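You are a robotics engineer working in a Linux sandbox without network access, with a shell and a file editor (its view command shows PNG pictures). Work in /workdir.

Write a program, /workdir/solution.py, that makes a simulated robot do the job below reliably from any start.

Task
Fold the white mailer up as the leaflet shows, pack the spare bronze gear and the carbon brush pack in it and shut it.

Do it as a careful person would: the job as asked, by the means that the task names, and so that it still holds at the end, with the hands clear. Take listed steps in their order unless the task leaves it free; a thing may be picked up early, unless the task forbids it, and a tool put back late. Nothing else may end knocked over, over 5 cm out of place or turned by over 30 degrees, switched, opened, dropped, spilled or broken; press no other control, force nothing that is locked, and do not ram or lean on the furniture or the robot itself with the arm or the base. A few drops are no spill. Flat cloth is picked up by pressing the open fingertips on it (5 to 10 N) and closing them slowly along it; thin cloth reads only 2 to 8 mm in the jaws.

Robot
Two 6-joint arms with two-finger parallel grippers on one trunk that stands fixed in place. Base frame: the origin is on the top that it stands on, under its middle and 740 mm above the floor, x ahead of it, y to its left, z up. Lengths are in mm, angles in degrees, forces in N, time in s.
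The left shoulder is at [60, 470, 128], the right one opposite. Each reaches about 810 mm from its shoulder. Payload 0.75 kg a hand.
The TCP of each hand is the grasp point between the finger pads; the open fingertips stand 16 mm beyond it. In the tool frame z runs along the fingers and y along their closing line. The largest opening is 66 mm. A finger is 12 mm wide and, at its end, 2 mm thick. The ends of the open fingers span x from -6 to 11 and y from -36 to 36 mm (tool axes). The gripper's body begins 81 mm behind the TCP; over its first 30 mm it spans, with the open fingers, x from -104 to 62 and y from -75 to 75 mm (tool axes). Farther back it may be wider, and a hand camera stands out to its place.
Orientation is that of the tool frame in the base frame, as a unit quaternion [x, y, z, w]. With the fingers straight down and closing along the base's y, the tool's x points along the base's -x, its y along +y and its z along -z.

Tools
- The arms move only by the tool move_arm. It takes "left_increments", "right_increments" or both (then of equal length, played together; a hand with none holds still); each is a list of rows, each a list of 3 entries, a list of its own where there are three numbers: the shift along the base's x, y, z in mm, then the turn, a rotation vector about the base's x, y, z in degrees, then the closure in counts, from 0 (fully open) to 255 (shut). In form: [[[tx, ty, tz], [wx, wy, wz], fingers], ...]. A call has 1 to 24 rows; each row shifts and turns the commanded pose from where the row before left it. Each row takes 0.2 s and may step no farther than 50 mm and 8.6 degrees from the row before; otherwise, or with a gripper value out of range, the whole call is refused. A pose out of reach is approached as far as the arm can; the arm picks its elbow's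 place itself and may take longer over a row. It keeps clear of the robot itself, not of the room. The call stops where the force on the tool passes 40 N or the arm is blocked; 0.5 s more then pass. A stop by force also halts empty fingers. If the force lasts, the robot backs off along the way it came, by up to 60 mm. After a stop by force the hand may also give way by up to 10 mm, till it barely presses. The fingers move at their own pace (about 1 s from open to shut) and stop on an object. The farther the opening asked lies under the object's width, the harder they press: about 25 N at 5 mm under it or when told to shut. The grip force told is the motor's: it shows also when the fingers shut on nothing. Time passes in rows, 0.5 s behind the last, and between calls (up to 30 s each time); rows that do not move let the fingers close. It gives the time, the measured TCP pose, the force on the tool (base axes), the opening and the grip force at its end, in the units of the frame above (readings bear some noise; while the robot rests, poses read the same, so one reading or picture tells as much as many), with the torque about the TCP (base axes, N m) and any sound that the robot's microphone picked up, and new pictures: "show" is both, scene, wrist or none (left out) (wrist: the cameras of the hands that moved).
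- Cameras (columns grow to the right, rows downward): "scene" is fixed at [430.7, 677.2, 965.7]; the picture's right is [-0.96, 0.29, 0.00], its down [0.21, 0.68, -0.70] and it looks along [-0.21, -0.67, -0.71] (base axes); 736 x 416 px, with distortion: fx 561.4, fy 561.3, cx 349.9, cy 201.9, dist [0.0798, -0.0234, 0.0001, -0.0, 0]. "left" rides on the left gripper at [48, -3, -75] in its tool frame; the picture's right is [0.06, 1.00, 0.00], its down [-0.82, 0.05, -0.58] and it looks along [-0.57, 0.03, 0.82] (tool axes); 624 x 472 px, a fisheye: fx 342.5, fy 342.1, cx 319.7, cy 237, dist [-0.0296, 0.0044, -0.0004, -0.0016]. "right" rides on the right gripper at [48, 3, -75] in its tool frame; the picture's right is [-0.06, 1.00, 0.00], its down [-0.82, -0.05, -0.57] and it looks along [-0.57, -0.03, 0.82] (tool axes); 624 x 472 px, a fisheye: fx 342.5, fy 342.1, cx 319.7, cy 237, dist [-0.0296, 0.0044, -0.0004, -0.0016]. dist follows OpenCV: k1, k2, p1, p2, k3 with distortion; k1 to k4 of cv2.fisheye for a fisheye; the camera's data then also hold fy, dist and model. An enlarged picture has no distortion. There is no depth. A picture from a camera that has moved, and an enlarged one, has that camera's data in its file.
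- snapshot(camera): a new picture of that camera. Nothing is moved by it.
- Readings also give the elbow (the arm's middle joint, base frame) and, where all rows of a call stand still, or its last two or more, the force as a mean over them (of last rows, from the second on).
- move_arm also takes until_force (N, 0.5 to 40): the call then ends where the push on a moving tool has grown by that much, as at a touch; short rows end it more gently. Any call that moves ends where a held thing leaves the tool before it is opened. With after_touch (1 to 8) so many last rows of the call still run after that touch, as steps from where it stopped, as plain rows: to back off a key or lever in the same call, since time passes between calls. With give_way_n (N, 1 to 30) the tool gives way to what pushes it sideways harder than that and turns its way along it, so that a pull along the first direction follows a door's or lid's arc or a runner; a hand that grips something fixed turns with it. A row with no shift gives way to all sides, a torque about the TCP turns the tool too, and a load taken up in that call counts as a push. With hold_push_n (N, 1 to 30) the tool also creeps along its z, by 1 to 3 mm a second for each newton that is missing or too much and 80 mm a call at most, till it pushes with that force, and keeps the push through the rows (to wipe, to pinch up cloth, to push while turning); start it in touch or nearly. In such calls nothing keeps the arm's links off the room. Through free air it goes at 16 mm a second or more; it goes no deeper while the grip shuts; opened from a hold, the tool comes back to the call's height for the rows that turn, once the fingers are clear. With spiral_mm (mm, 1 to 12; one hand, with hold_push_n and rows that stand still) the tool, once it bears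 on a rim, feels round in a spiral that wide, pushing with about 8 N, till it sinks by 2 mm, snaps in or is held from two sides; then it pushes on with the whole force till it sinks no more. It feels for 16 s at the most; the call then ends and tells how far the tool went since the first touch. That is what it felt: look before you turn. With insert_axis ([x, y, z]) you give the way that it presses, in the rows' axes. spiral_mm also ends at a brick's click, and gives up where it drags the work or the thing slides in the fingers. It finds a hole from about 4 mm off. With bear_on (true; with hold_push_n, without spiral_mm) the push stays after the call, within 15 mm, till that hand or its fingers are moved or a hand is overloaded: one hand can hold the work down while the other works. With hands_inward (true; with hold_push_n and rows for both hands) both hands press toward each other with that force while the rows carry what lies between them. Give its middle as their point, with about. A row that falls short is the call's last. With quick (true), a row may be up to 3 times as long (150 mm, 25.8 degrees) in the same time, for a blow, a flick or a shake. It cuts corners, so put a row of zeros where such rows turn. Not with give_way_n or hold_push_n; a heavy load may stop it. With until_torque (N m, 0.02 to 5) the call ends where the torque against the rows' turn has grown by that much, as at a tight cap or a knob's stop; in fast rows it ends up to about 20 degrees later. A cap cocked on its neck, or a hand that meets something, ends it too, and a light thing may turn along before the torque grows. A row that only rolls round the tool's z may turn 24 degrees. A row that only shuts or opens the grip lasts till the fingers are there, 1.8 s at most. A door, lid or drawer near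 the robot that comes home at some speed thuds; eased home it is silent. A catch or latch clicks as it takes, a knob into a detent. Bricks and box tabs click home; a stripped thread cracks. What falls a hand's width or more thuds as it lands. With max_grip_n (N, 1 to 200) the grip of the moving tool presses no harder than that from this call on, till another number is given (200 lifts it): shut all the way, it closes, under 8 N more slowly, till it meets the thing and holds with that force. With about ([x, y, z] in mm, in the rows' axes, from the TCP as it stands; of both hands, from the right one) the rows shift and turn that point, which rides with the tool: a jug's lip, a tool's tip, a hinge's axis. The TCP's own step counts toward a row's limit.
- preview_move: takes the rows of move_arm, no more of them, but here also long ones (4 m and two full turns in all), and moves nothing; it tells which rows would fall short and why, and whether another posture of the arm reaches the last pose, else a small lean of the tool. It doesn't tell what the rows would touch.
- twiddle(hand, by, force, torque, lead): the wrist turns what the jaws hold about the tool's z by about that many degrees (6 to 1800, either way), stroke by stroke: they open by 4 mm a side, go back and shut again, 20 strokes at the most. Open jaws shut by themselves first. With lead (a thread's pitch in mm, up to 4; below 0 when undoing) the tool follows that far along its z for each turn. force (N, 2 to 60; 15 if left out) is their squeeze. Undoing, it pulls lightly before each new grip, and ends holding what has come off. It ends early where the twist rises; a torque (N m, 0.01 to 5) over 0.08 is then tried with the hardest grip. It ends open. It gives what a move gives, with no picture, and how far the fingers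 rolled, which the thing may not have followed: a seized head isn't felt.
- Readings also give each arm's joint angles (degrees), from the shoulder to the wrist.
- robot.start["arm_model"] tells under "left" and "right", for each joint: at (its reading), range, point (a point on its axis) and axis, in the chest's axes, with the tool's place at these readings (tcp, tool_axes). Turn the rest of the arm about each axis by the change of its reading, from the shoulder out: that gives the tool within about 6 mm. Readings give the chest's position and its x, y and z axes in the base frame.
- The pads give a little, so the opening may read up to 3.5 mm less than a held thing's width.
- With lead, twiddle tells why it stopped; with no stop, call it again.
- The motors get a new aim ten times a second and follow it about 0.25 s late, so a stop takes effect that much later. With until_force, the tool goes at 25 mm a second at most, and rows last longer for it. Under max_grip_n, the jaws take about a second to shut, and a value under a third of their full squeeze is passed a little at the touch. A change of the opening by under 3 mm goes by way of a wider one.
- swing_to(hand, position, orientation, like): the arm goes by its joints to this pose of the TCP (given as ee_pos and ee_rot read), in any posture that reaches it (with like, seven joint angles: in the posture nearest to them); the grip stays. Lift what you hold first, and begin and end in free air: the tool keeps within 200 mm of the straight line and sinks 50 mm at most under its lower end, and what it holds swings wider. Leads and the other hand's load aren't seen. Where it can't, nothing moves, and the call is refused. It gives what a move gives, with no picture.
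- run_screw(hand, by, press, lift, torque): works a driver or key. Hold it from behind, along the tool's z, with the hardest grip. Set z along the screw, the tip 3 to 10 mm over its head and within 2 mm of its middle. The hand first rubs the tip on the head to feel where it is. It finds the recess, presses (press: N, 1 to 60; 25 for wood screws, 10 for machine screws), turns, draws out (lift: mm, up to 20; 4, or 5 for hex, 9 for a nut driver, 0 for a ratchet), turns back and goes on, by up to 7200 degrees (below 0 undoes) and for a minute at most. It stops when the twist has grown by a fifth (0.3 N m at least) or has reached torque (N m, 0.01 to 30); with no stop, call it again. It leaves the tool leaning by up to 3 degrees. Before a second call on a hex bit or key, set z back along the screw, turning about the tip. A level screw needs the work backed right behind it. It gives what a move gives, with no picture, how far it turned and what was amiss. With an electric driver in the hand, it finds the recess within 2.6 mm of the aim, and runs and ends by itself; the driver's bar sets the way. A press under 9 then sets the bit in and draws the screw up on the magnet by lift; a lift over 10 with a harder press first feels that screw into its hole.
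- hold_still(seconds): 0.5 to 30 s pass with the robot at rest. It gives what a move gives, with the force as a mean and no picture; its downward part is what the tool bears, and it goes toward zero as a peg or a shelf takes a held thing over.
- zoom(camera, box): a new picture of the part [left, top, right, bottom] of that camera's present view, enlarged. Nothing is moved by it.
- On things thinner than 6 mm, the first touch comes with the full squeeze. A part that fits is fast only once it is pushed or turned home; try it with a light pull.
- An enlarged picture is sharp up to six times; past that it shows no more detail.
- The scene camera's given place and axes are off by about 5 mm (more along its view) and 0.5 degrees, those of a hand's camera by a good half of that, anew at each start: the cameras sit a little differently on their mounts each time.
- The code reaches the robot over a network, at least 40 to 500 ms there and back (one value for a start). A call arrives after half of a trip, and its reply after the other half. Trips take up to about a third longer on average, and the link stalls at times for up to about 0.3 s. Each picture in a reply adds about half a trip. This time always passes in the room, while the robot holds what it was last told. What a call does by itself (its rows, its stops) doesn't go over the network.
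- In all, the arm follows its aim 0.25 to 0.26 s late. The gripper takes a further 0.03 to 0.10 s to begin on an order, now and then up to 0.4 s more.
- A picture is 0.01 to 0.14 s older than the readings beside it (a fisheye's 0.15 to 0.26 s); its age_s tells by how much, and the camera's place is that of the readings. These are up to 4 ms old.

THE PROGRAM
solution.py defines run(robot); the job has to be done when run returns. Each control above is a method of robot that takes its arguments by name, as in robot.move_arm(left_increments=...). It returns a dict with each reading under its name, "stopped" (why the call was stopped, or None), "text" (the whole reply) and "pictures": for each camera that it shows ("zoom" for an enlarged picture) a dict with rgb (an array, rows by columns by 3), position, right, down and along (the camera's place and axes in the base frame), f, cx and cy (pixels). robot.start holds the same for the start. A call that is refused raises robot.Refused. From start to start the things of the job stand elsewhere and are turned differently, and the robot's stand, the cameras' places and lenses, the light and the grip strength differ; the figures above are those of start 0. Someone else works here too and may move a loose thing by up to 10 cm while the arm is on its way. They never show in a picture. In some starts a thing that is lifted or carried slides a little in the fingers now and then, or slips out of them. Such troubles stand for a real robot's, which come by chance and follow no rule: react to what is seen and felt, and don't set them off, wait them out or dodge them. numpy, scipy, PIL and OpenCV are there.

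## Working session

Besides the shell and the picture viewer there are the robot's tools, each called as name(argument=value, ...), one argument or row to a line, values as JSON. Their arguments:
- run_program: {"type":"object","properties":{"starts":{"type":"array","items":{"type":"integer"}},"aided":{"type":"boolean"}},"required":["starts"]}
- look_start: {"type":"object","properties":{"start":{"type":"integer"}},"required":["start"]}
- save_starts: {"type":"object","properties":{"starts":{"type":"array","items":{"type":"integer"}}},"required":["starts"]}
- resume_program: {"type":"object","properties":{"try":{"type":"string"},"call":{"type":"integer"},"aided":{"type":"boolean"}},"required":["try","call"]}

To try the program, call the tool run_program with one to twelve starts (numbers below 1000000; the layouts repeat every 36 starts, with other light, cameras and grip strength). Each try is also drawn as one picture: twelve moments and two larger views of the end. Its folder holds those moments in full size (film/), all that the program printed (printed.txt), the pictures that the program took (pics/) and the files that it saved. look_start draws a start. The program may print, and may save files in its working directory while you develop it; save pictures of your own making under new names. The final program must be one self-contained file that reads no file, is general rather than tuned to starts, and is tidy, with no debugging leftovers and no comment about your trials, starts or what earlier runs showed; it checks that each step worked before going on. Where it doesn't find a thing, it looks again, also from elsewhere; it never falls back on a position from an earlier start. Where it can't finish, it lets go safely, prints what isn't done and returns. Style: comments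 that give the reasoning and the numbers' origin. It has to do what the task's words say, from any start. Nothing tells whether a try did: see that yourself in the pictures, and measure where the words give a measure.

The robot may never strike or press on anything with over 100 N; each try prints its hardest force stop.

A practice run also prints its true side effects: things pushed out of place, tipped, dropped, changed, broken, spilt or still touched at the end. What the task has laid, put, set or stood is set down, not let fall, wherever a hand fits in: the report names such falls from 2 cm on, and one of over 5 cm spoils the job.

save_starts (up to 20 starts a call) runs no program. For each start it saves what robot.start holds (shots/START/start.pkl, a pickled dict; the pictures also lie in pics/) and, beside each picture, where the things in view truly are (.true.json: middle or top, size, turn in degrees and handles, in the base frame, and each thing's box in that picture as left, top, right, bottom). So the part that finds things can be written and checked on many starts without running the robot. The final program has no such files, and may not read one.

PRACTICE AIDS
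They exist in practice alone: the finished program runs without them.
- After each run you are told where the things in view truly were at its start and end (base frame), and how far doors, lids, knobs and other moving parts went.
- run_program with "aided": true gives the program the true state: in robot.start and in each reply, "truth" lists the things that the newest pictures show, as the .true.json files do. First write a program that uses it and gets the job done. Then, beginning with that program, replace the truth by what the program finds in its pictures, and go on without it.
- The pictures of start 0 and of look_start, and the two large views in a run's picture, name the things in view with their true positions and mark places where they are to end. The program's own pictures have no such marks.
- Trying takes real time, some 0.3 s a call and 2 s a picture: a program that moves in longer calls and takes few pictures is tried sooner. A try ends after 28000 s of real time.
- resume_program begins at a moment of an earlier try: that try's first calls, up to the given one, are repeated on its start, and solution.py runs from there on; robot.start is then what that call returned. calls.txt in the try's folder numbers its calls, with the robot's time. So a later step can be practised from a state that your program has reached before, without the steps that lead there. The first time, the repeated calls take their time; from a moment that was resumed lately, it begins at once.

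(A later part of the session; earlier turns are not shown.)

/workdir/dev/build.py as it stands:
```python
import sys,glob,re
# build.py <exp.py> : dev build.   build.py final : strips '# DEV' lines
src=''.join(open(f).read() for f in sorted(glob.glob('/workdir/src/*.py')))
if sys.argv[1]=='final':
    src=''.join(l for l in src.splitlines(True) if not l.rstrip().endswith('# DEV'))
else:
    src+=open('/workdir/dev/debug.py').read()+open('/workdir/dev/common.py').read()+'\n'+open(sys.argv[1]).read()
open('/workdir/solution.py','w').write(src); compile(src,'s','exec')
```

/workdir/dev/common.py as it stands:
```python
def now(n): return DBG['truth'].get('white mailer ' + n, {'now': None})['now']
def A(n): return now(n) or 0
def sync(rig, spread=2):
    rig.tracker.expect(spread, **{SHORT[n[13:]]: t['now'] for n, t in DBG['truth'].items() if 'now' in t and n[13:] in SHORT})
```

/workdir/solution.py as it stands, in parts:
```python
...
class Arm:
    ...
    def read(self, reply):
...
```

```bash
cd /workdir; python3 dev/build.py final; wc solution.py; grep -n "DBG\|log(\|checkpoint\|debug\|DEV\|see(" solution.py | grep -v "np.log" | head; python3 -m pyflakes solution.py 2>&1 | head; python3 - <<'EOF'
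import ast,re
s=open('/workdir/solution.py').read(); t=ast.parse(s)
for n in ast.walk(t):
    if isinstance(n,(ast.FunctionDef,ast.ClassDef)) and len(re.findall(r'\b'+n.name+r'\b',s))<2 and not n.name.startswith('__'): print('unused',n.name)
for n in t.body:
    if isinstance(n,ast.Assign):
        for x in ast.walk(n.targets[0]):
            if isinstance(x,ast.Name) and len(re.findall(r'\b'+x.id+r'\b',s))<2: print('unused',x.id)
print(max(map(len,s.split('\n'))), sum(len(l)>140 for l in s.split('\n')))
EOF
sed -n 1,330p solution.py
```

```text
  2055  13675 104412 solution.py
python3.13: No module named pyflakes
unused run
156 12
import re

import cv2
import numpy as np
from scipy.spatial.transform import Rotation

HANDS = ('left', 'right')
EX, EY, EZ = np.eye(3)


def unit(v):
    v = np.asarray(v, float)
    return v / np.linalg.norm(v)


def skew(a):
    return np.array([[0, -a[2], a[1]], [a[2], 0, -a[0]], [-a[1], a[0], 0]])


def turn(axis, angle):
    """Rotation matrix about a unit axis; angle in radians."""
    k = skew(axis)
    return np.eye(3) + np.sin(angle) * k + (1 - np.cos(angle)) * k @ k


def spin(axis, degrees):
    return turn(axis, np.radians(degrees))


def exp_rot(w):
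    angle = np.linalg.norm(w)
    return turn(w / angle, angle) if angle > 1e-12 else np.eye(3)


def log_rot(R):
    return Rotation.from_matrix(R).as_rotvec()


def sind(a):
    return np.sin(np.radians(a))


def cosd(a):
    return np.cos(np.radians(a))


def tool_axes(z, y):
    """Tool orientation with the fingers along z, closing as nearly as can be along y."""
    z = unit(z)
    y = unit(np.asarray(y, float) - z * np.dot(y, z))
    return np.column_stack([np.cross(y, z), y, z])


class Camera:
    """One picture with its lens model and its pose (columns of R: right, down, along)."""

    def __init__(self, data):
        self.rgb = np.asarray(data['rgb'])
        self.p = np.array(data['position'], float)
        self.R = Rotation.from_matrix(np.column_stack([data[k] for k in ('right', 'down', 'along')])).as_matrix()
        self.f = np.array([data['f'], data.get('fy', data['f'])], float)
        self.c = np.array([data['cx'], data['cy']], float)
        self.model = data.get('model')
        self.dist = data.get('dist')

    def project(self, points, pose=None):
        p, R = pose or (self.p, self.R)
        d = (np.asarray(points, float) - p) @ R
        xy, z, k = d[..., :2], d[..., 2:], self.dist
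        if self.model == 'fisheye':
            r = np.linalg.norm(xy, axis=-1, keepdims=True) + 1e-9
            t = np.arctan2(r, z)
            t2 = np.minimum(t * t, 2.5)
            xy = xy / r * t * (1 + t2 * (k[0] + t2 * (k[1] + t2 * (k[2] + t2 * k[3]))))
        else:
            xy = xy / np.maximum(z, 1e-3)
            if self.model == 'radial':
                r2 = np.minimum((xy * xy).sum(-1, keepdims=True), 2.0)
                xy = xy * (1 + r2 * (k[0] + r2 * (k[1] + r2 * k[4])))
        return xy * self.f + self.c


def sample(image, px):
    """Bilinear samples of an image at pixel places px[..., 2]; zero outside."""
    flat = np.clip(px, -1e4, 1e4).astype(np.float32).reshape(-1, px.shape[-2], 2)
    out = cv2.remap(image, flat[..., 0], flat[..., 1], cv2.INTER_LINEAR, borderMode=cv2.BORDER_CONSTANT)
    return out.reshape(px.shape[:-1] + image.shape[2:])


# ---------------------------------------------------------------- the mailer
# Mailer frame: origin under the floor's middle, u along the long side, v toward the lid, z up.
# The outline was measured on rectified pictures of the flat blank (mm).
CARD = 3.0


def make_panels():
    """name -> (parent, point on the crease, crease axis, outline, indices of the outline's sides that are no cut)."""
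    def flip(points, su, sv=1):
        return [(su * u, sv * v) for u, v in points]

    notch = [(10.6, -106.2), (9, -100.7), (4.5, -96.5)]
    corner = [(66.8, 200.7), (66.8, 230.5), (65.2, 238), (60.6, 244.8), (53.5, 249.4), (46, 251)]
    ear = [(80, 52), (120.3, 52), (124.3, 56), (124.3, 88), (99.6, 102.8), (80, 104)]
    wing = [(72, 109), (80, 110), (88, 113.5), (95, 118), (103.8, 126.3), (112, 136.5), (120, 149), (120, 176),
            (72, 193.6)]
    panels = {
        'floor': (None, (0, 0), (1, 0), [(83.3, 49), (-83.3, 49), (-83.3, -49), (83.3, -49)], (0, 1, 2, 3)),
        'front': ('floor', (0, -49), (-1, 0), [(80, -49), (-80, -49), (-80, -106.2)] + flip(notch, -1)
                  + [(0, -95.5)] + notch[::-1] + [(80, -106.2)], (0, 1, 10)),
        'back': ('floor', (0, 49), (1, 0), [(79.7, 49), (79.7, 107), (-79.7, 107), (-79.7, 49)], (0, 1, 2, 3)),
        'lid': ('back', (0, 107), (1, 0), [(72, 107), (72, 200.7), (-72, 200.7), (-72, 107)], (0, 1, 2, 3)),
        'flap': ('lid', (0, 200.7), (1, 0), corner + flip(corner, -1)[::-1], (11,)),
    }
    for s, k in ((1, '+'), (-1, '-')):
        axis = (0, -s)
        panels.update({
            'front ear' + k: ('front', (80 * s, 0), axis, flip(ear, s, -1), (5,)),
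            'back ear' + k: ('back', (80 * s, 0), axis, flip(ear, s), (5,)),
            'outer' + k: ('floor', (83.3 * s, 0), axis,
                          flip([(83.3, 50), (83.3, -50), (141.3, -50), (141.3, 50)], s), (0, 2)),
            'top' + k: ('outer' + k, (141.3 * s, 0), axis,
                        flip([(141.3, 45.7), (141.3, -45.7), (148.1, -45.4), (148.1, 45.4)], s), (0, 2)),
            'inner' + k: ('top' + k, (148.1 * s, 0), axis,
                          flip([(148.1, 45.4), (148.1, -45.4), (202.7, -42.7), (202.7, -11), (202.7, 11),
                                (202.7, 42.7)], s), (0, 3)),
            'wing' + k: ('lid', (71.6 * s, 0), axis, flip(wing, s), (8,)),
        })
    return {name: (parent, np.array([*at, CARD / 2]), np.array([*axis, 0.0]), np.array(outline, float), joined)
            for name, (parent, at, axis, outline, joined) in panels.items()}


PANELS = make_panels()
HINGES = list(PANELS)[1:]
SLOTS = [np.array([(73.9 * s, 10.9), (78.4 * s, 10.9), (78.4 * s, -10.9), (73.9 * s, -10.9)]) for s in (1, -1)]


def panel_poses(angles):
    """name -> (R, t) that carries a point of the flat blank to its place at these crease angles (degrees)."""
    poses = {'floor': (np.eye(3), np.zeros(3))}
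    for name in HINGES:
        parent, at, axis = PANELS[name][:3]
        Rp, tp = poses[parent]
        R = spin(axis, angles.get(name, 0.0))
        poses[name] = (Rp @ R, Rp @ (at - R @ at) + tp)
    return poses


def outline_samples(outline, skip=(), hole=False, gap=4.0):
    """Rows (u, v, outward normal) every few mm along an outline."""
    after = np.roll(outline, -1, 0)
    sense = np.sign(np.sum(outline[:, 0] * after[:, 1] - outline[:, 1] * after[:, 0])) * (-1 if hole else 1)
    rows = []
    for i, (a, b) in enumerate(zip(outline, after)):
        length = np.linalg.norm(b - a)
        if i not in skip and length >= gap:
            n = int(length / gap)
            rows += [[*(a + (b - a) * (k + .5) / n), sense * (b - a)[1] / length, -sense * (b - a)[0] / length]
                     for k in range(n)]
    return np.array(rows).reshape(-1, 4)


CUT_EDGES = {name: outline_samples(panel[3], panel[4]) for name, panel in PANELS.items()}
CUT_EDGES['floor'] = np.vstack([outline_samples(slot, hole=True) for slot in SLOTS])


def crease_samples(name):
    """Points along a panel's own crease, and the way from there into the panel."""
    _, at, axis, outline, _ = PANELS[name]
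    into = np.cross(EZ, axis)
    near = np.abs((outline - at[:2]) @ into[:2]) < 1
    along = (outline[near] - at[:2]) @ axis[:2]
    return at + np.arange(along.min() + 4, along.max() - 3, 4)[:, None] * axis, into


CREASE_LINES = {name: crease_samples(name) for name in HINGES}


# ---------------------------------------------------------------- the arms
JOINTS = [0, 1, 3, 4, 5, 6]                 # of the seven readings; the third joint is fixed
TIP = np.array([2.5, 0.0, 14.5])            # middle of the fingertips in the tool frame, pads pressed in
# Measured on slow to-and-fro moves: a joint trails its command by its dead band, and sags with its load.
DEAD_BAND = np.radians([0.2, 0.2, 0.43, 0.2, 0.22, 0.22])
BAND_GROWTH = np.radians([0.0, 0.1, 0.0, 0.0, 0.0, 0.0])          # per N m
SAG = np.radians([0.0, -0.14, -0.14, -0.7, -0.1, 0.0])          # per N m
STIFFNESS = np.array([43, 265, 227, 25, 45, 15])               # N m per radian
# An arm's calibration: joint zero errors (6), bending per N m at joints 2 to 5 (4), camera mount (3 + 3).
ARM_MEAN = np.r_[np.zeros(6), np.radians([0, -0.3, 0.1, 0.3]), np.zeros(6)]
ARM_SPREAD = np.r_[np.radians([1, 1.5, 1.5, 2.5, 2, 2.5]), np.radians([.08, .12, .4, .3]), [2.5] * 3,
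                   np.radians([.25] * 3)]
JOINT_PLAY = np.radians([0.07, 0.07, 0.1, 0.15, 0.15, 0.15])    # what the calibration leaves unexplained


class Arm:
    """Kinematics of one arm, with what is known of its errors and of its commanded pose."""

    def __init__(self, start, hand):
        model = start['arm_model'][hand]
        chest = np.array(start['chest position'], float)
        self.hand = hand
        self.at = np.radians(np.array(model['at'])[JOINTS])
        self.limits = np.radians(np.array(model['range'])[JOINTS])
        self.points = np.array(model['point'])[JOINTS] + chest
        self.axes = np.array([unit(a) for a in np.array(model['axis'])[JOINTS]])
        self.tcp = np.array(model['tcp']) + chest
        self.tool = Rotation.from_matrix(np.array(model['tool_axes']).T).as_matrix()
        self.calibration = ARM_MEAN.copy()
        self.read(start)
        self.command = self.forward(self.q + SAG * self.load(self.q))[:2]
        self.aim = self.q.copy()            # joint angles last asked for
        self.side = np.zeros(6)             # which edge of its dead band each joint stands on
        self.grip = self.trimmed = self.miss = 0

    def read(self, reply):
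        # The pose is told more finely than the joint angles, so the angles are refined from it.
        q = np.radians(np.array(reply[self.hand + '_joint angles'])[JOINTS])
        p = np.array(reply[self.hand + '_ee_pos'], float)
        R = Rotation.from_quat(reply[self.hand + '_ee_rot']).as_matrix()
        p0, R0, J = self.forward(q)[:3]
        J = J * np.array([1, 1, 1, 150, 150, 150])[:, None]
        self.q = q + np.linalg.solve(J.T @ J + 2500 * np.eye(6), J.T @ np.r_[p - p0, 150 * log_rot(R @ R0.T)])
        self.reading = (p, R)
        self.width = reply[self.hand + '_width']
        self.force = np.array(reply[self.hand + '_force'], float)

    def forward(self, q):
        """TCP, tool axes, Jacobian, joint axes and joint points at these angles."""
        R, t, axes, points = np.eye(3), np.zeros(3), np.empty((6, 3)), np.empty((6, 3))
        for i in range(6):
            axes[i], points[i] = R @ self.axes[i], R @ self.points[i] + t
            R = R @ turn(self.axes[i], q[i] - self.at[i])
            t = points[i] - R @ self.points[i]
        p = R @ self.tcp + t
        return p, R @ self.tool, np.vstack([np.cross(axes, p - points).T, axes.T]), axes, points

    def load(self, q):
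        """Gravity torque on each joint (N m), from rough link masses."""
        p, R, _, axes, at = self.forward(q)
        mass = np.array([0, 0.8, 0.32, 0.41, 0.12, 0.6])
        centre = np.array([at[0], .3 * at[1] + .7 * at[2], .5 * (at[2] + at[3]), .3 * at[3] + .7 * at[4], at[5],
                           p + R @ [-15, 0, -85]])
        beyond = np.cumsum(mass[::-1])[::-1]
        lever = np.cumsum((mass[:, None] * centre)[::-1], 0)[::-1] - beyond[:, None] * at
        return -9.81e-3 * (lever[:, 1] * axes[:, 0] - lever[:, 0] * axes[:, 1])

    def error(self, q, calibration=None):
        """True joint angles less the motors' readings."""
        c = self.calibration if calibration is None else calibration
        return c[:6] + np.r_[0, c[6:10], 0] * self.load(q)

    def pose(self, q=None):
        """True place of the fingertips' middle and true tool axes."""
        q = self.q if q is None else q
        p, R = self.forward(q + self.error(q))[:2]
        return p + R @ TIP, R

    def solve(self, tip, R, q):
        """Motor angles near q that truly put the fingertips there; None where out of reach."""
        p, error = tip - R @ TIP, self.error(q)
        q = q.copy()
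        for i in range(40):
            p0, R0, J = self.forward(q + error)[:3]
            J = J * np.array([1, 1, 1, 200, 200, 200])[:, None]
            miss = np.r_[p - p0, 200 * log_rot(R @ R0.T)]
            if i > 1 and np.abs(miss).max() < 0.05:
                inside = np.all(q > self.limits[:, 0] + .02) and np.all(q < self.limits[:, 1] - .02)
                return q if inside else None
            step = np.linalg.solve(J.T @ J + 4 * np.eye(6), J.T @ miss)
            q += step * min(1.0, 0.3 / (np.abs(step).max() + 1e-12))
            if i % 4 == 0:
                error = self.error(q)
        return None

    def posture(self, tip, R, wrist):
        """Motor angles for a pose with the wrist bent down (+1) or up (-1), whatever the present ones."""
        toward = tip - 200 * R[:, 2] - self.points[0]
        for roll in (0, 1.5, -1.5):
            for twist in (0, 1.5, -1.5):
                q = self.solve(tip, R, np.array([np.arctan2(toward[1], toward[0]), .2, 2, roll, wrist, twist]))
                if q is not None and q[4] * wrist > 0:
                    return q
        return None

    def give(self, q, force):
        """How far the joints must be sent beyond q for the fingertips to push with that force."""
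        _, R, J = self.forward(q)[:3]
        return (J[:3] + np.cross(J[3:].T, R @ TIP).T).T @ force * 1e-3 / STIFFNESS

    def lead(self, q):
        load = self.load(q)
        return (DEAD_BAND + BAND_GROWTH * np.abs(load)) * self.side + SAG * load

    def row(self, q, grip):
        """The row of move_arm that brings the motors to q: the command leads by the dead band and the sag."""
        self.side = np.clip(self.side + (q - self.aim) / np.radians(0.08), -1, 1)
        self.aim, self.grip = q, grip
        p, R = self.forward(q + self.lead(q))[:2]
        shift, twist = p - self.command[0], np.degrees(log_rot(R @ self.command[1].T))
        share = min(1.0, 49.5 / (np.linalg.norm(shift) + 1e-9), 8.5 / (np.linalg.norm(twist) + 1e-9))
        self.command = (self.command[0] + share * shift, exp_rot(share * np.radians(twist)) @ self.command[1])
        return [(share * shift).tolist(), (share * twist).tolist(), int(round(grip))]

    def restart(self, hanging):
        """After a stop. A hand that rests on nothing has sagged below its new command by the time it is read."""
        self.command = self.forward(self.q + SAG * self.load(self.q))[:2] if hanging else self.reading
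        self.aim, self.side, self.trimmed = self.q.copy(), np.zeros(6), 0

    def trim(self, gain):
        """In free air the readings tell where the command lies; it is never told."""
        p, R = self.forward(self.q + self.lead(self.q))[:2]
        p0, R0 = self.command
        miss, self.miss = self.miss, p - p0
        if self.trimmed > 2 and np.linalg.norm(self.miss) > 5 and np.linalg.norm(self.miss - miss) > 3:
            return                          # it has met something, unless the same miss comes again
        self.trimmed += 1
        self.command = (p0 + gain * (p - p0), exp_rot(gain * log_rot(R @ R0.T)) @ R0)
        self.aim = self.q.copy()


# ---------------------------------------------------------------- seeing
# One Kalman filter holds the mailer's place (x, y, yaw), its creases, both arms' calibration and the
# scene camera's error. Every picture is matched against the mailer's cut edges.
PLACE = slice(0, 3)
CREASES = slice(3, 3 + len(HINGES))
ARM_STATE = {'left': slice(19, 35), 'right': slice(35, 51)}
SCENE_STATE = slice(51, 57)
STATES = 57
BRIGHT, PLAIN, FAINT = range(3)


def finger_rim():
```

```bash
cd /workdir; sed -n 330,640p solution.py | grep -n '#\|"""' | cut -c1-190
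```

```text
2:    """Points and directions along three edges of each open finger, as its own camera sees them (tool frame)."""
26:        """Forget what is known of some states, down to this spread."""
52:        """True pose of a picture's camera; states beyond the filter's own are this picture's joint play."""
63:        """Shift (about the origin) and turn of the camera for a unit change of each state."""
80:        """The cut edges and folded outlines seen from a point: places, tangents, outward normals, state Jacobians,
82:        PLAIN to see; in front of other card it may be FAINT."""
88:            height = CARD if (R.T @ (eye - t))[2] > CARD / 2 else 0.0       # of the face toward the camera
94:                # A crease is an outline where both its panels lie to the same side of the line of sight.
127:        """Pixel places and pixel normals of the visible edges, and how the states shift them along these."""
143:        """Fit the states to one picture. Returns (edge points that agree, edge points in view, x, P)."""
151:        # y is the change of the states in units of their spread, so its prior is the unit normal.
158:            # Too unsure for nearest-edge matching: try many likely states against the blurred picture.
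183:                # Neighbouring points err together, so each counts as good to 1.5 px only.
198:        """The open fingers' outline shows how the camera truly sits on the hand."""
227:        """Take a picture in if enough of the edges in view agree with it."""
235:MASK_ORIGIN = np.array([-215.0, -115.0])    # a corner beyond the flat blank; the masks have 1 px per mm
246:    """The weakest colour channel (only white card is bright in it) with the strongest, and where the black robot isn't."""
256:    """How much of an edge the picture shows at offsets s along each edge point's normal."""
263:# ---------------------------------------------------------------- finding things anywhere on the table
269:    """Pixel places; what lies behind the camera goes outside the picture."""
274:    """How well the mailer's outline, as it is folded now, fits a picture's edges at best, and where (x, y, yaw)."""
280:    # Squared, a slope is the same whichever side of the edge is the brighter.
284:    def shadow(points):                     # where the line of sight through them meets the table, as x + iy
305:    """The x at which the top ends: the first line across it where the wood's colour drops in some channel."""
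```

```bash
cd /workdir; python3 - <<'EOF'
p='/workdir/src/10_geometry.py'; s=open(p).read()
if not s.startswith('"""'):
    s='''"""Fold a roll-end mailer, pack the bronze gear and the brush pack in it and shut it.

The order is the leaflet's: front and back wall up, ears in, side walls rolled over until their tabs click into
the floor; then the parts go in, the lid's wings and tuck flap are bent, and the lid is shut with them inside.
Creases spring back, so each is bent well past its final angle. One hand always holds the light card down while
the other folds. Each step is checked, by camera, touch or sound, and is done again where it hasn't worked.

Lengths are in mm, forces in N; angles are in degrees, save joint angles and yaws, which are in radians.
"""
'''+s
    open(p,'w').write(s)
EOF
python3 dev/build.py final; Q=1 python3 dev/fake.py 13 2>&1 | tail -3; head -14 solution.py; cp -r src bak/src_098; cp solution.py bak/final_098.py
```

```text
    DBG['calls']+=1; DBG['clock']=T[0]
    ^^^
NameError: name 'DBG' is not defined
"""Fold a roll-end mailer, pack the bronze gear and the brush pack in it and shut it.

The order is the leaflet's: front and back wall up, ears in, side walls rolled over until their tabs click into
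the floor; then the parts go in, the lid's wings and tuck flap are bent, and the lid is shut with them inside.
Creases spring back, so each is bent well past its final angle. One hand always holds the light card down while
the other folds. Each step is checked, by camera, touch or sound, and is done again where it hasn't worked.

Lengths are in mm, forces in N; angles are in degrees, save joint angles and yaws, which are in radians.
"""
import re

import cv2
import numpy as np
from scipy.spatial.transform import Rotation
```

```bash
cd /workdir; cat > dev/undef.py <<'EOF'
import symtable,builtins,ast
s=open('/workdir/solution.py').read(); top=symtable.symtable(s,'solution.py','exec')
names={x.get_name() for x in top.get_symbols() if x.is_assigned() or x.is_imported() or x.is_namespace()}|set(dir(builtins))
def walk(t):
    for x in t.get_symbols():
        if x.is_global() and x.is_referenced() and x.get_name() not in names: print('undefined',x.get_name(),'in',t.get_name())
        if t.get_type()=='function' and x.is_local() and x.is_assigned() and not x.is_referenced() and x.get_name()!='_' and not any(x.get_name() in c.get_identifiers() for c in t.get_children()): print('unused local',x.get_name(),'in',t.get_name())
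    for c in t.get_children(): walk(c)
walk(top); g={}; exec(s,g); print('loads', 'run' in g)
EOF
python3 dev/undef.py
```

```text
unused local sense in outline_samples
unused local edges in finger_rim
unused local t in finger_rim
unused local M in edges
unused local low in pressing
unused local x in find_blank
unused local y in find_blank
unused local x in find_table_edge
unused local y in find_table_edge
unused local u in calibrate
unused local v in calibrate
unused local z in calibrate
unused local lean in calibrate
unused local toward in calibrate
unused local camera in calibrate
unused local M in mailer_points
unused local origin in mailer_points
unused local a in drag
unused local right in draw_in
unused local R in break_top
unused local point in break_top
unused local rear in fold_wings
unused local goal in shut_lid
unused local x in look_down
unused local y in look_down
loads True
```

run_program(
  starts=[388,382,383,384,386,387,389,390,393,398,400,401],
  aided=false,
)

```text
start 388: the program ran to its end; ended at 12 s after 7 calls; force stops 0; side effects: none; picture: runs/098_start388/film.png
truly, at the start (base frame, mm): white mailer middle [-4.0, -154.0, 2.0], turned -99.0 degrees; spare bronze gear middle [55.0, 216.0, 8.0], turned -100.0 degrees; white mailer inside top [0.0, -155.0, 3.0], turned -99.0 degrees; carbon brush pack middle [235.0, 170.0, 9.0], turned 131.0 degrees; leaflet middle [392.0, -110.0, 133.0], turned -91.0 degrees; white mailer left lid wing middle [163.0, -88.0, 2.0], turned to 0.0 degrees (shut 90.0, open 0.0); white mailer tuck flap middle [220.0, -191.0, 2.0], turned to -0.0 degrees (shut 90.0, open 0.0); white mailer left back ear middle [88.0, -67.0, 2.0], turned to 0.0 degrees (shut 90.0, open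 0.0); white mailer right lid wing middle [133.0, -271.0, 2.0], turned to 0.0 degrees (shut 90.0, open 0.0); white mailer lid middle [148.0, -180.0, 2.0], turned to -0.0 degrees (shut 90.0, open 0.0); white mailer left inner wall middle [24.0, 20.0, 2.0], turned to -0.0 degrees (shut 90.0, open 0.0); white mailer left wall top middle [19.0, -11.0, 2.0], turned to -0.0 degrees (shut 90.0, open 0.0); white mailer left outer wall middle [14.0, -43.0, 2.0], turned to -0.0 degrees (shut 90.0, open 0.0); white mailer back wall middle [73.0, -167.0, 2.0], turned to -0.0 degrees (shut 90.0, open 0.0); white mailer right back ear middle [55.0, -267.0, 2.0], turned to 0.0 degrees (shut 90.0, open 0.0)
truly, at the end (base frame, mm): white mailer middle [-4.0, -154.0, 2.0], turned -99.0 degrees; spare bronze gear middle [55.0, 216.0, 8.0], turned -100.0 degrees; white mailer inside top [0.0, -155.0, 3.0], turned -99.0 degrees; carbon brush pack middle [235.0, 170.0, 9.0], turned 131.0 degrees; leaflet middle [392.0, -110.0, 133.0], turned -91.0 degrees; white mailer tuck flap middle [220.0, -191.0, 2.0], turned to -0.0 degrees (shut 90.0, open 0.0); white mailer right lid wing middle [133.0, -271.0, 2.0], turned to 0.0 degrees (shut 90.0, open 0.0); white mailer lid middle [148.0, -180.0, 2.0], turned to -0.0 degrees (shut 90.0, open 0.0); white mailer left lid wing middle [163.0, -88.0, 2.0], turned to 0.0 degrees (shut 90.0, open 0.0); white mailer right back ear middle [55.0, -267.0, 2.0], turned to 0.0 degrees (shut 90.0, open 0.0); white mailer back wall middle [73.0, -167.0, 2.0], turned to -0.0 degrees (shut 90.0, open 0.0); white mailer left back ear middle [88.0, -67.0, 2.0], turned to 0.0 degrees (shut 90.0, open 0.0); white mailer right outer wall middle [-23.0, -265.0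, 2.0], turned to -0.0 degrees (shut 90.0, open 0.0); white mailer right wall top middle [-28.0, -297.0, 2.0], turned to -0.0 degrees (shut 90.0, open 0.0); white mailer right inner wall middle [-33.0, -328.0, 2.0], turned to -0.0 degrees (shut 90.0, open 0.0)
truly, parts that move: white mailer left lid wing turns from 90 (shut) to 0 (open) degrees: 0 at the start, 0 to 0 on the way, 0 at the end; white mailer tuck flap turns from 90 (shut) to 0 (open) degrees: -0 at the start, -0 to -0 on the way, -0 at the end; white mailer left back ear turns from 90 (shut) to 0 (open) degrees: 0 at the start, 0 to 0 on the way, 0 at the end; white mailer right lid wing turns from 90 (shut) to 0 (open) degrees: 0 at the start, 0 to 0 on the way, 0 at the end; white mailer lid turns from 90 (shut) to 0 (open) degrees: -0 at the start, -0 to -0 on the way, -0 at the end; white mailer left inner wall turns from 90 (shut) to 0 (open) degrees: -0 at the start, -0 to -0 on the way, -0 at the end; white mailer left wall top turns from 90 (shut) to 0 (open) degrees: -0 at the start, -0 to -0 on the way, -0 at the end; white mailer left outer wall turns from 90 (shut) to 0 (open) degrees: -0 at the start, -0 to -0 on the way, -0 at the end
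Stopped: the blank lies the wrong way round. Not done: find the things; raise the front and back wall; fold the ears in; roll the side walls over; pack the gear and the brush pack; shut the lid

start 382: the program ran to its end; ended at 756 s after 392 calls; force stops 0; side effects: none; picture: runs/098_start382/film.png
truly, at the start (base frame, mm): white mailer middle [184.0, 50.0, 2.0], turned 76.0 degrees; spare bronze gear middle [62.0, -134.0, 8.0], turned 116.0 degrees; white mailer inside top [180.0, 51.0, 3.0], turned 76.0 degrees; carbon brush pack middle [197.0, -210.0, 9.0], turned 5.0 degrees; white mailer front wall middle [260.0, 31.0, 2.0], turned to 0.0 degrees (shut 90.0, open 0.0); white mailer right front ear middle [283.0, 130.0, 2.0], turned to -0.0 degrees (shut 90.0, open 0.0); white mailer left front ear middle [234.0, -67.0, 2.0], turned to -0.0 degrees (shut 90.0, open 0.0); white mailer right outer wall middle [211.0, 159.0, 2.0], turned to -0.0 degrees (shut 90.0, open 0.0); white mailer right wall top middle [219.0, 191.0, 2.0], turned to -0.0 degrees (shut 90.0, open 0.0); white mailer right inner wall middle [226.0, 221.0, 2.0], turned to -0.0 degrees (shut 90.0, open 0.0); white mailer left outer wall middle [157.0, -59.0, 2.0], turned to -0.0 degrees (shut 90.0, open 0.0); white mailer back wall middle [108.0, 69.0, 2.0], turned to -0.0 degrees (shut 90.0, open 0.0); white mailer right back ear middle [134.0, 166.0, 2.0], turned to 0.0 degrees (shut 90.0, open 0.0); white mailer left wall top middle [150.0, -91.0, 2.0], turned to -0.0 degrees (shut 90.0, open 0.0); white mailer left inner wall middle [142.0, -121.0, 2.0], turned to -0.0 degrees (shut 90.0, open 0.0); white mailer left back ear middle [86.0, -30.0, 2.0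], turned to 0.0 degrees (shut 90.0, open 0.0)
truly, at the end (base frame, mm): white mailer right wall top middle [223.0, 86.0, 59.0], turned to 95.0 degrees (shut 90.0, open 0.0); white mailer left wall top middle [212.0, -74.0, 59.0], turned to 95.0 degrees (shut 90.0, open 0.0); white mailer right front ear middle [253.0, 84.0, 31.0], turned to 89.4 degrees (shut 90.0, open 0.0); white mailer left front ear middle [242.0, -76.0, 31.0], turned to 89.4 degrees (shut 90.0, open 0.0); white mailer right outer wall middle [223.0, 90.0, 31.0], turned to 89.5 degrees (shut 90.0, open 0.0); white mailer right lid wing middle [221.0, 76.0, 36.0], turned to 95.7 degrees (shut 90.0, open 0.0); white mailer right inner wall middle [223.0, 82.0, 31.0], turned to 84.3 degrees (shut 90.0, open 0.0); white mailer left outer wall middle [212.0, -77.0, 31.0], turned to 89.6 degrees (shut 90.0, open 0.0); white mailer left inner wall middle [212.0, -71.0, 31.0], turned to 85.5 degrees (shut 90.0, open 0.0); white mailer left lid wing middle [212.0, -61.0, 37.0], turned to 103.2 degrees (shut 90.0, open 0.0); white mailer lid middle [217.0, 6.0, 57.0], turned to 91.5 degrees (shut 90.0, open 0.0); white mailer front wall middle [269.0, 3.0, 30.0], turned to 85.1 degrees (shut 90.0, open 0.0); white mailer tuck flap middle [264.0, 3.0, 29.0], turned to 87.9 degrees (shut 90.0, open 0.0); white mailer back wall middle [169.0, 9.0, 31.0], turned to 91.3 degrees (shut 90.0, open 0.0)
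truly, parts that move: white mailer front wall turns from 90 (shut) to 0 (open) degrees: 0 at the start, 0 to 145.1 on the way, 85.1 at the end; white mailer right front ear turns from 90 (shut) to 0 (open) degrees: -0 at the start, -20.9 to 172 on the way, 89.4 at the end; white mailer left front ear turns from 90 (shut) to 0 (open) degrees: -0 at the start, -20.9 to 172 on the way, 89.4 at the end; white mailer right outer wall turns from 90 (shut) to 0 (open) degrees: -0 at the start, -0.8 to 90.1 on the way, 89.5 at the end; white mailer right wall top turns from 90 (shut) to 0 (open) degrees: -0 at the start, -0.6 to 108.8 on the way, 95 at the end; white mailer right inner wall turns from 90 (shut) to 0 (open) degrees: -0 at the start, -19 to 108.8 on the way, 84.3 at the end; white mailer left outer wall turns from 90 (shut) to 0 (open) degrees: -0 at the start, -0.1 to 90.4 on the way, 89.6 at the end; white mailer back wall turns from 90 (shut) to 0 (open) degrees: -0 at the start, -0 to 144.6 on the way, 91.3 at the end
The mailer is folded, packed and shut.

start 383: the program ran to its end; ended at 684 s after 373 calls; force stops 0; side effects: none; picture: runs/098_start383/film.png
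truly, at the start (base frame, mm): white mailer middle [215.0, 63.0, 2.0], turned 94.0 degrees; spare bronze gear middle [72.0, -209.0, 8.0], turned 57.0 degrees; white mailer inside top [211.0, 62.0, 3.0], turned 94.0 degrees; carbon brush pack middle [184.0, -243.0, 9.0], turned 174.0 degrees; white mailer left front ear middle [298.0, -33.0, 2.0], turned to -0.0 degrees (shut 90.0, open 0.0); white mailer front wall middle [292.0, 68.0, 2.0], turned to 0.0 degrees (shut 90.0, open 0.0); white mailer left outer wall middle [222.0, -50.0, 2.0], turned to -0.0 degrees (shut 90.0, open 0.0); white mailer left wall top middle [225.0, -82.0, 2.0], turned to -0.0 degrees (shut 90.0, open 0.0); white mailer left inner wall middle [227.0, -113.0, 2.0], turned to -0.0 degrees (shut 90.0, open 0.0); white mailer left back ear middle [145.0, -44.0, 2.0], turned to 0.0 degrees (shut 90.0, open 0.0); white mailer right front ear middle [284.0, 169.0, 2.0], turned to -0.0 degrees (shut 90.0, open 0.0); white mailer back wall middle [137.0, 57.0, 2.0], turned to -0.0 degrees (shut 90.0, open 0.0); white mailer right outer wall middle [207.0, 175.0, 2.0], turned to -0.0 degrees (shut 90.0, open 0.0); white mailer right wall top middle [204.0, 207.0, 2.0], turned to -0.0 degrees (shut 90.0, open 0.0); white mailer right back ear middle [131.0, 158.0, 2.0], turned to 0.0 degrees (shut 90.0, open 0.0); white mailer left lid wing middle [67.0, -41.0, 2.0], turned to 0.0 degrees (shut 90.0, open 0.0)
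truly, at the end (base frame, mm): white mailer right wall top middle [222.0, 82.0, 59.0], turned to 94.8 degrees (shut 90.0, open 0.0); white mailer left wall top middle [213.0, -78.0, 59.0], turned to 94.8 degrees (shut 90.0, open 0.0); white mailer right front ear middle [252.0, 81.0, 31.0], turned to 89.4 degrees (shut 90.0, open 0.0); white mailer left front ear middle [243.0, -79.0, 31.0], turned to 89.4 degrees (shut 90.0, open 0.0); white mailer right outer wall middle [222.0, 86.0, 31.0], turned to 89.5 degrees (shut 90.0, open 0.0); white mailer right lid wing middle [220.0, 73.0, 36.0], turned to 93.4 degrees (shut 90.0, open 0.0); white mailer right inner wall middle [222.0, 79.0, 31.0], turned to 84.4 degrees (shut 90.0, open 0.0); white mailer left outer wall middle [213.0, -81.0, 31.0], turned to 89.6 degrees (shut 90.0, open 0.0); white mailer left inner wall middle [213.0, -74.0, 31.0], turned to 85.6 degrees (shut 90.0, open 0.0); white mailer left lid wing middle [212.0, -65.0, 37.0], turned to 103.1 degrees (shut 90.0, open 0.0); white mailer lid middle [217.0, 2.0, 57.0], turned to 91.5 degrees (shut 90.0, open 0.0); white mailer front wall middle [269.0, -1.0, 30.0], turned to 84.9 degrees (shut 90.0, open 0.0); white mailer tuck flap middle [264.0, 0.0, 29.0], turned to 87.9 degrees (shut 90.0, open 0.0); white mailer back wall middle [169.0, 5.0, 31.0], turned to 91.3 degrees (shut 90.0, open 0.0)
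truly, parts that move: white mailer left front ear turns from 90 (shut) to 0 (open) degrees: -0 at the start, -22.4 to 172 on the way, 89.4 at the end; white mailer front wall turns from 90 (shut) to 0 (open) degrees: 0 at the start, 0 to 145.7 on the way, 84.9 at the end; white mailer left outer wall turns from 90 (shut) to 0 (open) degrees: -0 at the start, -0.1 to 90.5 on the way, 89.6 at the end; white mailer left wall top turns from 90 (shut) to 0 (open) degrees: -0 at the start, -0.1 to 117.6 on the way, 94.8 at the end; white mailer left inner wall turns from 90 (shut) to 0 (open) degrees: -0 at the start, -35.3 to 108.4 on the way, 85.6 at the end; white mailer left back ear turns from 90 (shut) to 0 (open) degrees: 0 at the start, -17.6 to 168.3 on the way, 89.4 at the end; white mailer right front ear turns from 90 (shut) to 0 (open) degrees: -0 at the start, -22.4 to 172 on the way, 89.4 at the end; white mailer back wall turns from 90 (shut) to 0 (open) degrees: -0 at the start, -0 to 146.2 on the way, 91.3 at the end
The mailer is folded, packed and shut.

start 384: the program ran to its end; ended at 675 s after 353 calls; force stops 0; side effects: none; picture: runs/098_start384/film.png
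truly, at the start (base frame, mm): white mailer middle [292.0, -15.0, 2.0], turned 83.0 degrees; spare bronze gear middle [156.0, -242.0, 8.0], turned 40.0 degrees; white mailer inside top [288.0, -14.0, 3.0], turned 83.0 degrees; carbon brush pack middle [166.0, -330.0, 9.0], turned 93.0 degrees; white mailer left inner wall middle [271.0, -190.0, 2.0], turned to -0.0 degrees (shut 90.0, open 0.0); white mailer left wall top middle [274.0, -158.0, 2.0], turned to -0.0 degrees (shut 90.0, open 0.0); white mailer right inner wall middle [313.0, 160.0, 2.0], turned to -0.0 degrees (shut 90.0, open 0.0); white mailer left outer wall middle [278.0, -126.0, 2.0], turned to -0.0 degrees (shut 90.0, open 0.0); white mailer left front ear middle [356.0, -124.0, 2.0], turned to -0.0 degrees (shut 90.0, open 0.0); white mailer right wall top middle [309.0, 129.0, 2.0], turned to -0.0 degrees (shut 90.0, open 0.0); white mailer left back ear middle [204.0, -106.0, 2.0], turned to 0.0 degrees (shut 90.0, open 0.0)
truly, at the end (base frame, mm): white mailer right wall top middle [223.0, 86.0, 59.0], turned to 94.9 degrees (shut 90.0, open 0.0); white mailer left wall top middle [218.0, -74.0, 59.0], turned to 94.9 degrees (shut 90.0, open 0.0); white mailer left front ear middle [248.0, -75.0, 31.0], turned to 89.4 degrees (shut 90.0, open 0.0); white mailer right front ear middle [254.0, 85.0, 31.0], turned to 89.4 degrees (shut 90.0, open 0.0); white mailer right outer wall middle [224.0, 89.0, 31.0], turned to 89.5 degrees (shut 90.0, open 0.0); white mailer left outer wall middle [217.0, -78.0, 31.0], turned to 89.6 degrees (shut 90.0, open 0.0); white mailer right lid wing middle [222.0, 76.0, 36.0], turned to 93.9 degrees (shut 90.0, open 0.0); white mailer right inner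 wall middle [223.0, 82.0, 31.0], turned to 84.4 degrees (shut 90.0, open 0.0); white mailer left inner wall middle [218.0, -71.0, 31.0], turned to 85.5 degrees (shut 90.0, open 0.0); white mailer left lid wing middle [217.0, -61.0, 37.0], turned to 102.9 degrees (shut 90.0, open 0.0); white mailer lid middle [220.0, 6.0, 57.0], turned to 91.5 degrees (shut 90.0, open 0.0); white mailer front wall middle [272.0, 4.0, 30.0], turned to 85.0 degrees (shut 90.0, open 0.0); white mailer tuck flap middle [267.0, 4.0, 29.0], turned to 87.9 degrees (shut 90.0, open 0.0); white mailer back wall middle [172.0, 7.0, 31.0], turned to 91.3 degrees (shut 90.0, open 0.0)
truly, parts that move: white mailer left inner wall turns from 90 (shut) to 0 (open) degrees: -0 at the start, -51.9 to 110.5 on the way, 85.5 at the end; white mailer left wall top turns from 90 (shut) to 0 (open) degrees: -0 at the start, -0.2 to 129.8 on the way, 94.9 at the end; white mailer right inner wall turns from 90 (shut) to 0 (open) degrees: -0 at the start, -39.9 to 109.8 on the way, 84.4 at the end; white mailer left outer wall turns from 90 (shut) to 0 (open) degrees: -0 at the start, -0.1 to 90.4 on the way, 89.6 at the end; white mailer left front ear turns from 90 (shut) to 0 (open) degrees: -0 at the start, -21.5 to 172 on the way, 89.4 at the end; white mailer right wall top turns from 90 (shut) to 0 (open) degrees: -0 at the start, -0.4 to 119.8 on the way, 94.9 at the end; white mailer left back ear turns from 90 (shut) to 0 (open) degrees: 0 at the start, -15.3 to 169.7 on the way, 89.4 at the end; white mailer right back ear turns from 90 (shut) to 0 (open) degrees: 0 at the start, -15.3 to 160.2 on the way, 89.4 at the end
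The mailer is folded, packed and shut.

start 386: the program ran to its end; ended at 726 s after 407 calls; force stops 0; side effects: none; picture: runs/098_start386/film.png
truly, at the start (base frame, mm): white mailer middle [191.0, 117.0, 2.0], turned 55.0 degrees; spare bronze gear middle [15.0, -146.0, 8.0], turned -125.0 degrees; white mailer inside top [188.0, 119.0, 3.0], turned 55.0 degrees; carbon brush pack middle [217.0, -126.0, 9.0], turned -134.0 degrees; white mailer right front ear middle [312.0, 157.0, 2.0], turned to -0.0 degrees (shut 90.0, open 0.0); white mailer right outer wall middle [255.0, 210.0, 2.0], turned to -0.0 degrees (shut 90.0, open 0.0); white mailer right wall top middle [274.0, 236.0, 2.0], turned to -0.0 degrees (shut 90.0, open 0.0); white mailer right inner wall middle [292.0, 262.0, 2.0], turned to -0.0 degrees (shut 90.0, open 0.0); white mailer front wall middle [255.0, 73.0, 2.0], turned to 0.0 degrees (shut 90.0, open 0.0); white mailer left front ear middle [197.0, -10.0, 2.0], turned to -0.0 degrees (shut 90.0, open 0.0); white mailer right back ear middle [186.0, 244.0, 2.0], turned to 0.0 degrees (shut 90.0, open 0.0); white mailer back wall middle [127.0, 162.0, 2.0], turned to -0.0 degrees (shut 90.0, open 0.0); white mailer left outer wall middle [128.0, 25.0, 2.0], turned to -0.0 degrees (shut 90.0, open 0.0); white mailer right lid wing middle [117.0, 281.0, 2.0], turned to 0.0 degrees (shut 90.0, open 0.0); white mailer left wall top middle [109.0, -2.0, 2.0], turned to -0.0 degrees (shut 90.0, open 0.0); white mailer left inner wall middle [91.0, -28.0, 2.0], turned to -0.0 degrees (shut 90.0, open 0.0)
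truly, at the end (base frame, mm): white mailer right wall top middle [228.0, 84.0, 59.0], turned to 94.7 degrees (shut 90.0, open 0.0); white mailer left wall top middle [223.0, -76.0, 59.0], turned to 94.0 degrees (shut 90.0, open 0.0); white mailer right front ear middle [258.0, 84.0, 31.0], turned to 89.4 degrees (shut 90.0, open 0.0); white mailer left front ear middle [254.0, -77.0, 31.0], turned to 89.4 degrees (shut 90.0, open 0.0); white mailer right outer wall middle [228.0, 88.0, 31.0], turned to 89.5 degrees (shut 90.0, open 0.0); white mailer left outer wall middle [223.0, -79.0, 31.0], turned to 89.5 degrees (shut 90.0, open 0.0); white mailer right inner wall middle [227.0, 81.0, 31.0], turned to 84.6 degrees (shut 90.0, open 0.0); white mailer right lid wing middle [226.0, 72.0, 37.0], turned to 101.2 degrees (shut 90.0, open 0.0); white mailer left inner wall middle [224.0, -72.0, 31.0], turned to 85.3 degrees (shut 90.0, open 0.0); white mailer left lid wing middle [223.0, -63.0, 37.0], turned to 103.2 degrees (shut 90.0, open 0.0); white mailer lid middle [225.0, 4.0, 57.0], turned to 91.5 degrees (shut 90.0, open 0.0); white mailer front wall middle [277.0, 3.0, 30.0], turned to 84.8 degrees (shut 90.0, open 0.0); white mailer tuck flap middle [272.0, 3.0, 29.0], turned to 87.9 degrees (shut 90.0, open 0.0); white mailer back wall middle [177.0, 5.0, 31.0], turned to 91.3 degrees (shut 90.0, open 0.0)
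truly, parts that move: white mailer right front ear turns from 90 (shut) to 0 (open) degrees: -0 at the start, -21.1 to 172 on the way, 89.4 at the end; white mailer right outer wall turns from 90 (shut) to 0 (open) degrees: -0 at the start, -2.1 to 90.4 on the way, 89.5 at the end; white mailer right wall top turns from 90 (shut) to 0 (open) degrees: -0 at the start, -0.5 to 114.4 on the way, 94.7 at the end; white mailer right inner wall turns from 90 (shut) to 0 (open) degrees: -0 at the start, -35.3 to 100.5 on the way, 84.6 at the end; white mailer front wall turns from 90 (shut) to 0 (open) degrees: 0 at the start, -0.1 to 145.2 on the way, 84.8 at the end; white mailer left front ear turns from 90 (shut) to 0 (open) degrees: -0 at the start, -21.1 to 172 on the way, 89.4 at the end; white mailer right back ear turns from 90 (shut) to 0 (open) degrees: 0 at the start, -14.4 to 164.5 on the way, 89.4 at the end; white mailer back wall turns from 90 (shut) to 0 (open) degrees: -0 at the start, -0 to 145 on the way, 91.3 at the end
The mailer is folded, packed and shut.

start 387: the program ran to its end; ended at 826 s after 386 calls; force stops 0; side effects: none; picture: runs/098_start387/film.png
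truly, at the start (base frame, mm): white mailer middle [173.0, 36.0, 2.0], turned 79.0 degrees; spare bronze gear middle [207.0, -269.0, 8.0], turned -6.0 degrees; white mailer inside top [169.0, 37.0, 3.0], turned 79.0 degrees; carbon brush pack middle [27.0, -141.0, 9.0], turned -93.0 degrees; white mailer front wall middle [249.0, 21.0, 2.0], turned to 0.0 degrees (shut 90.0, open 0.0); white mailer right front ear middle [268.0, 120.0, 2.0], turned to -0.0 degrees (shut 90.0, open 0.0); white mailer left front ear middle [229.0, -78.0, 2.0], turned to -0.0 degrees (shut 90.0, open 0.0); white mailer right outer wall middle [195.0, 146.0, 2.0], turned to -0.0 degrees (shut 90.0, open 0.0); white mailer right wall top middle [201.0, 178.0, 2.0], turned to -0.0 degrees (shut 90.0, open 0.0); white mailer right inner wall middle [207.0, 209.0, 2.0], turned to -0.0 degrees (shut 90.0, open 0.0); white mailer left outer wall middle [151.0, -74.0, 2.0], turned to -0.0 degrees (shut 90.0, open 0.0); white mailer left wall top middle [145.0, -106.0, 2.0], turned to -0.0 degrees (shut 90.0, open 0.0); white mailer back wall middle [96.0, 51.0, 2.0], turned to -0.0 degrees (shut 90.0, open 0.0); white mailer right back ear middle [118.0, 150.0, 2.0], turned to 0.0 degrees (shut 90.0, open 0.0); white mailer left inner wall middle [139.0, -137.0, 2.0], turned to -0.0 degrees (shut 90.0, open 0.0); white mailer lid middle [22.0, 66.0, 2.0], turned to -0.0 degrees (shut 90.0, open 0.0)
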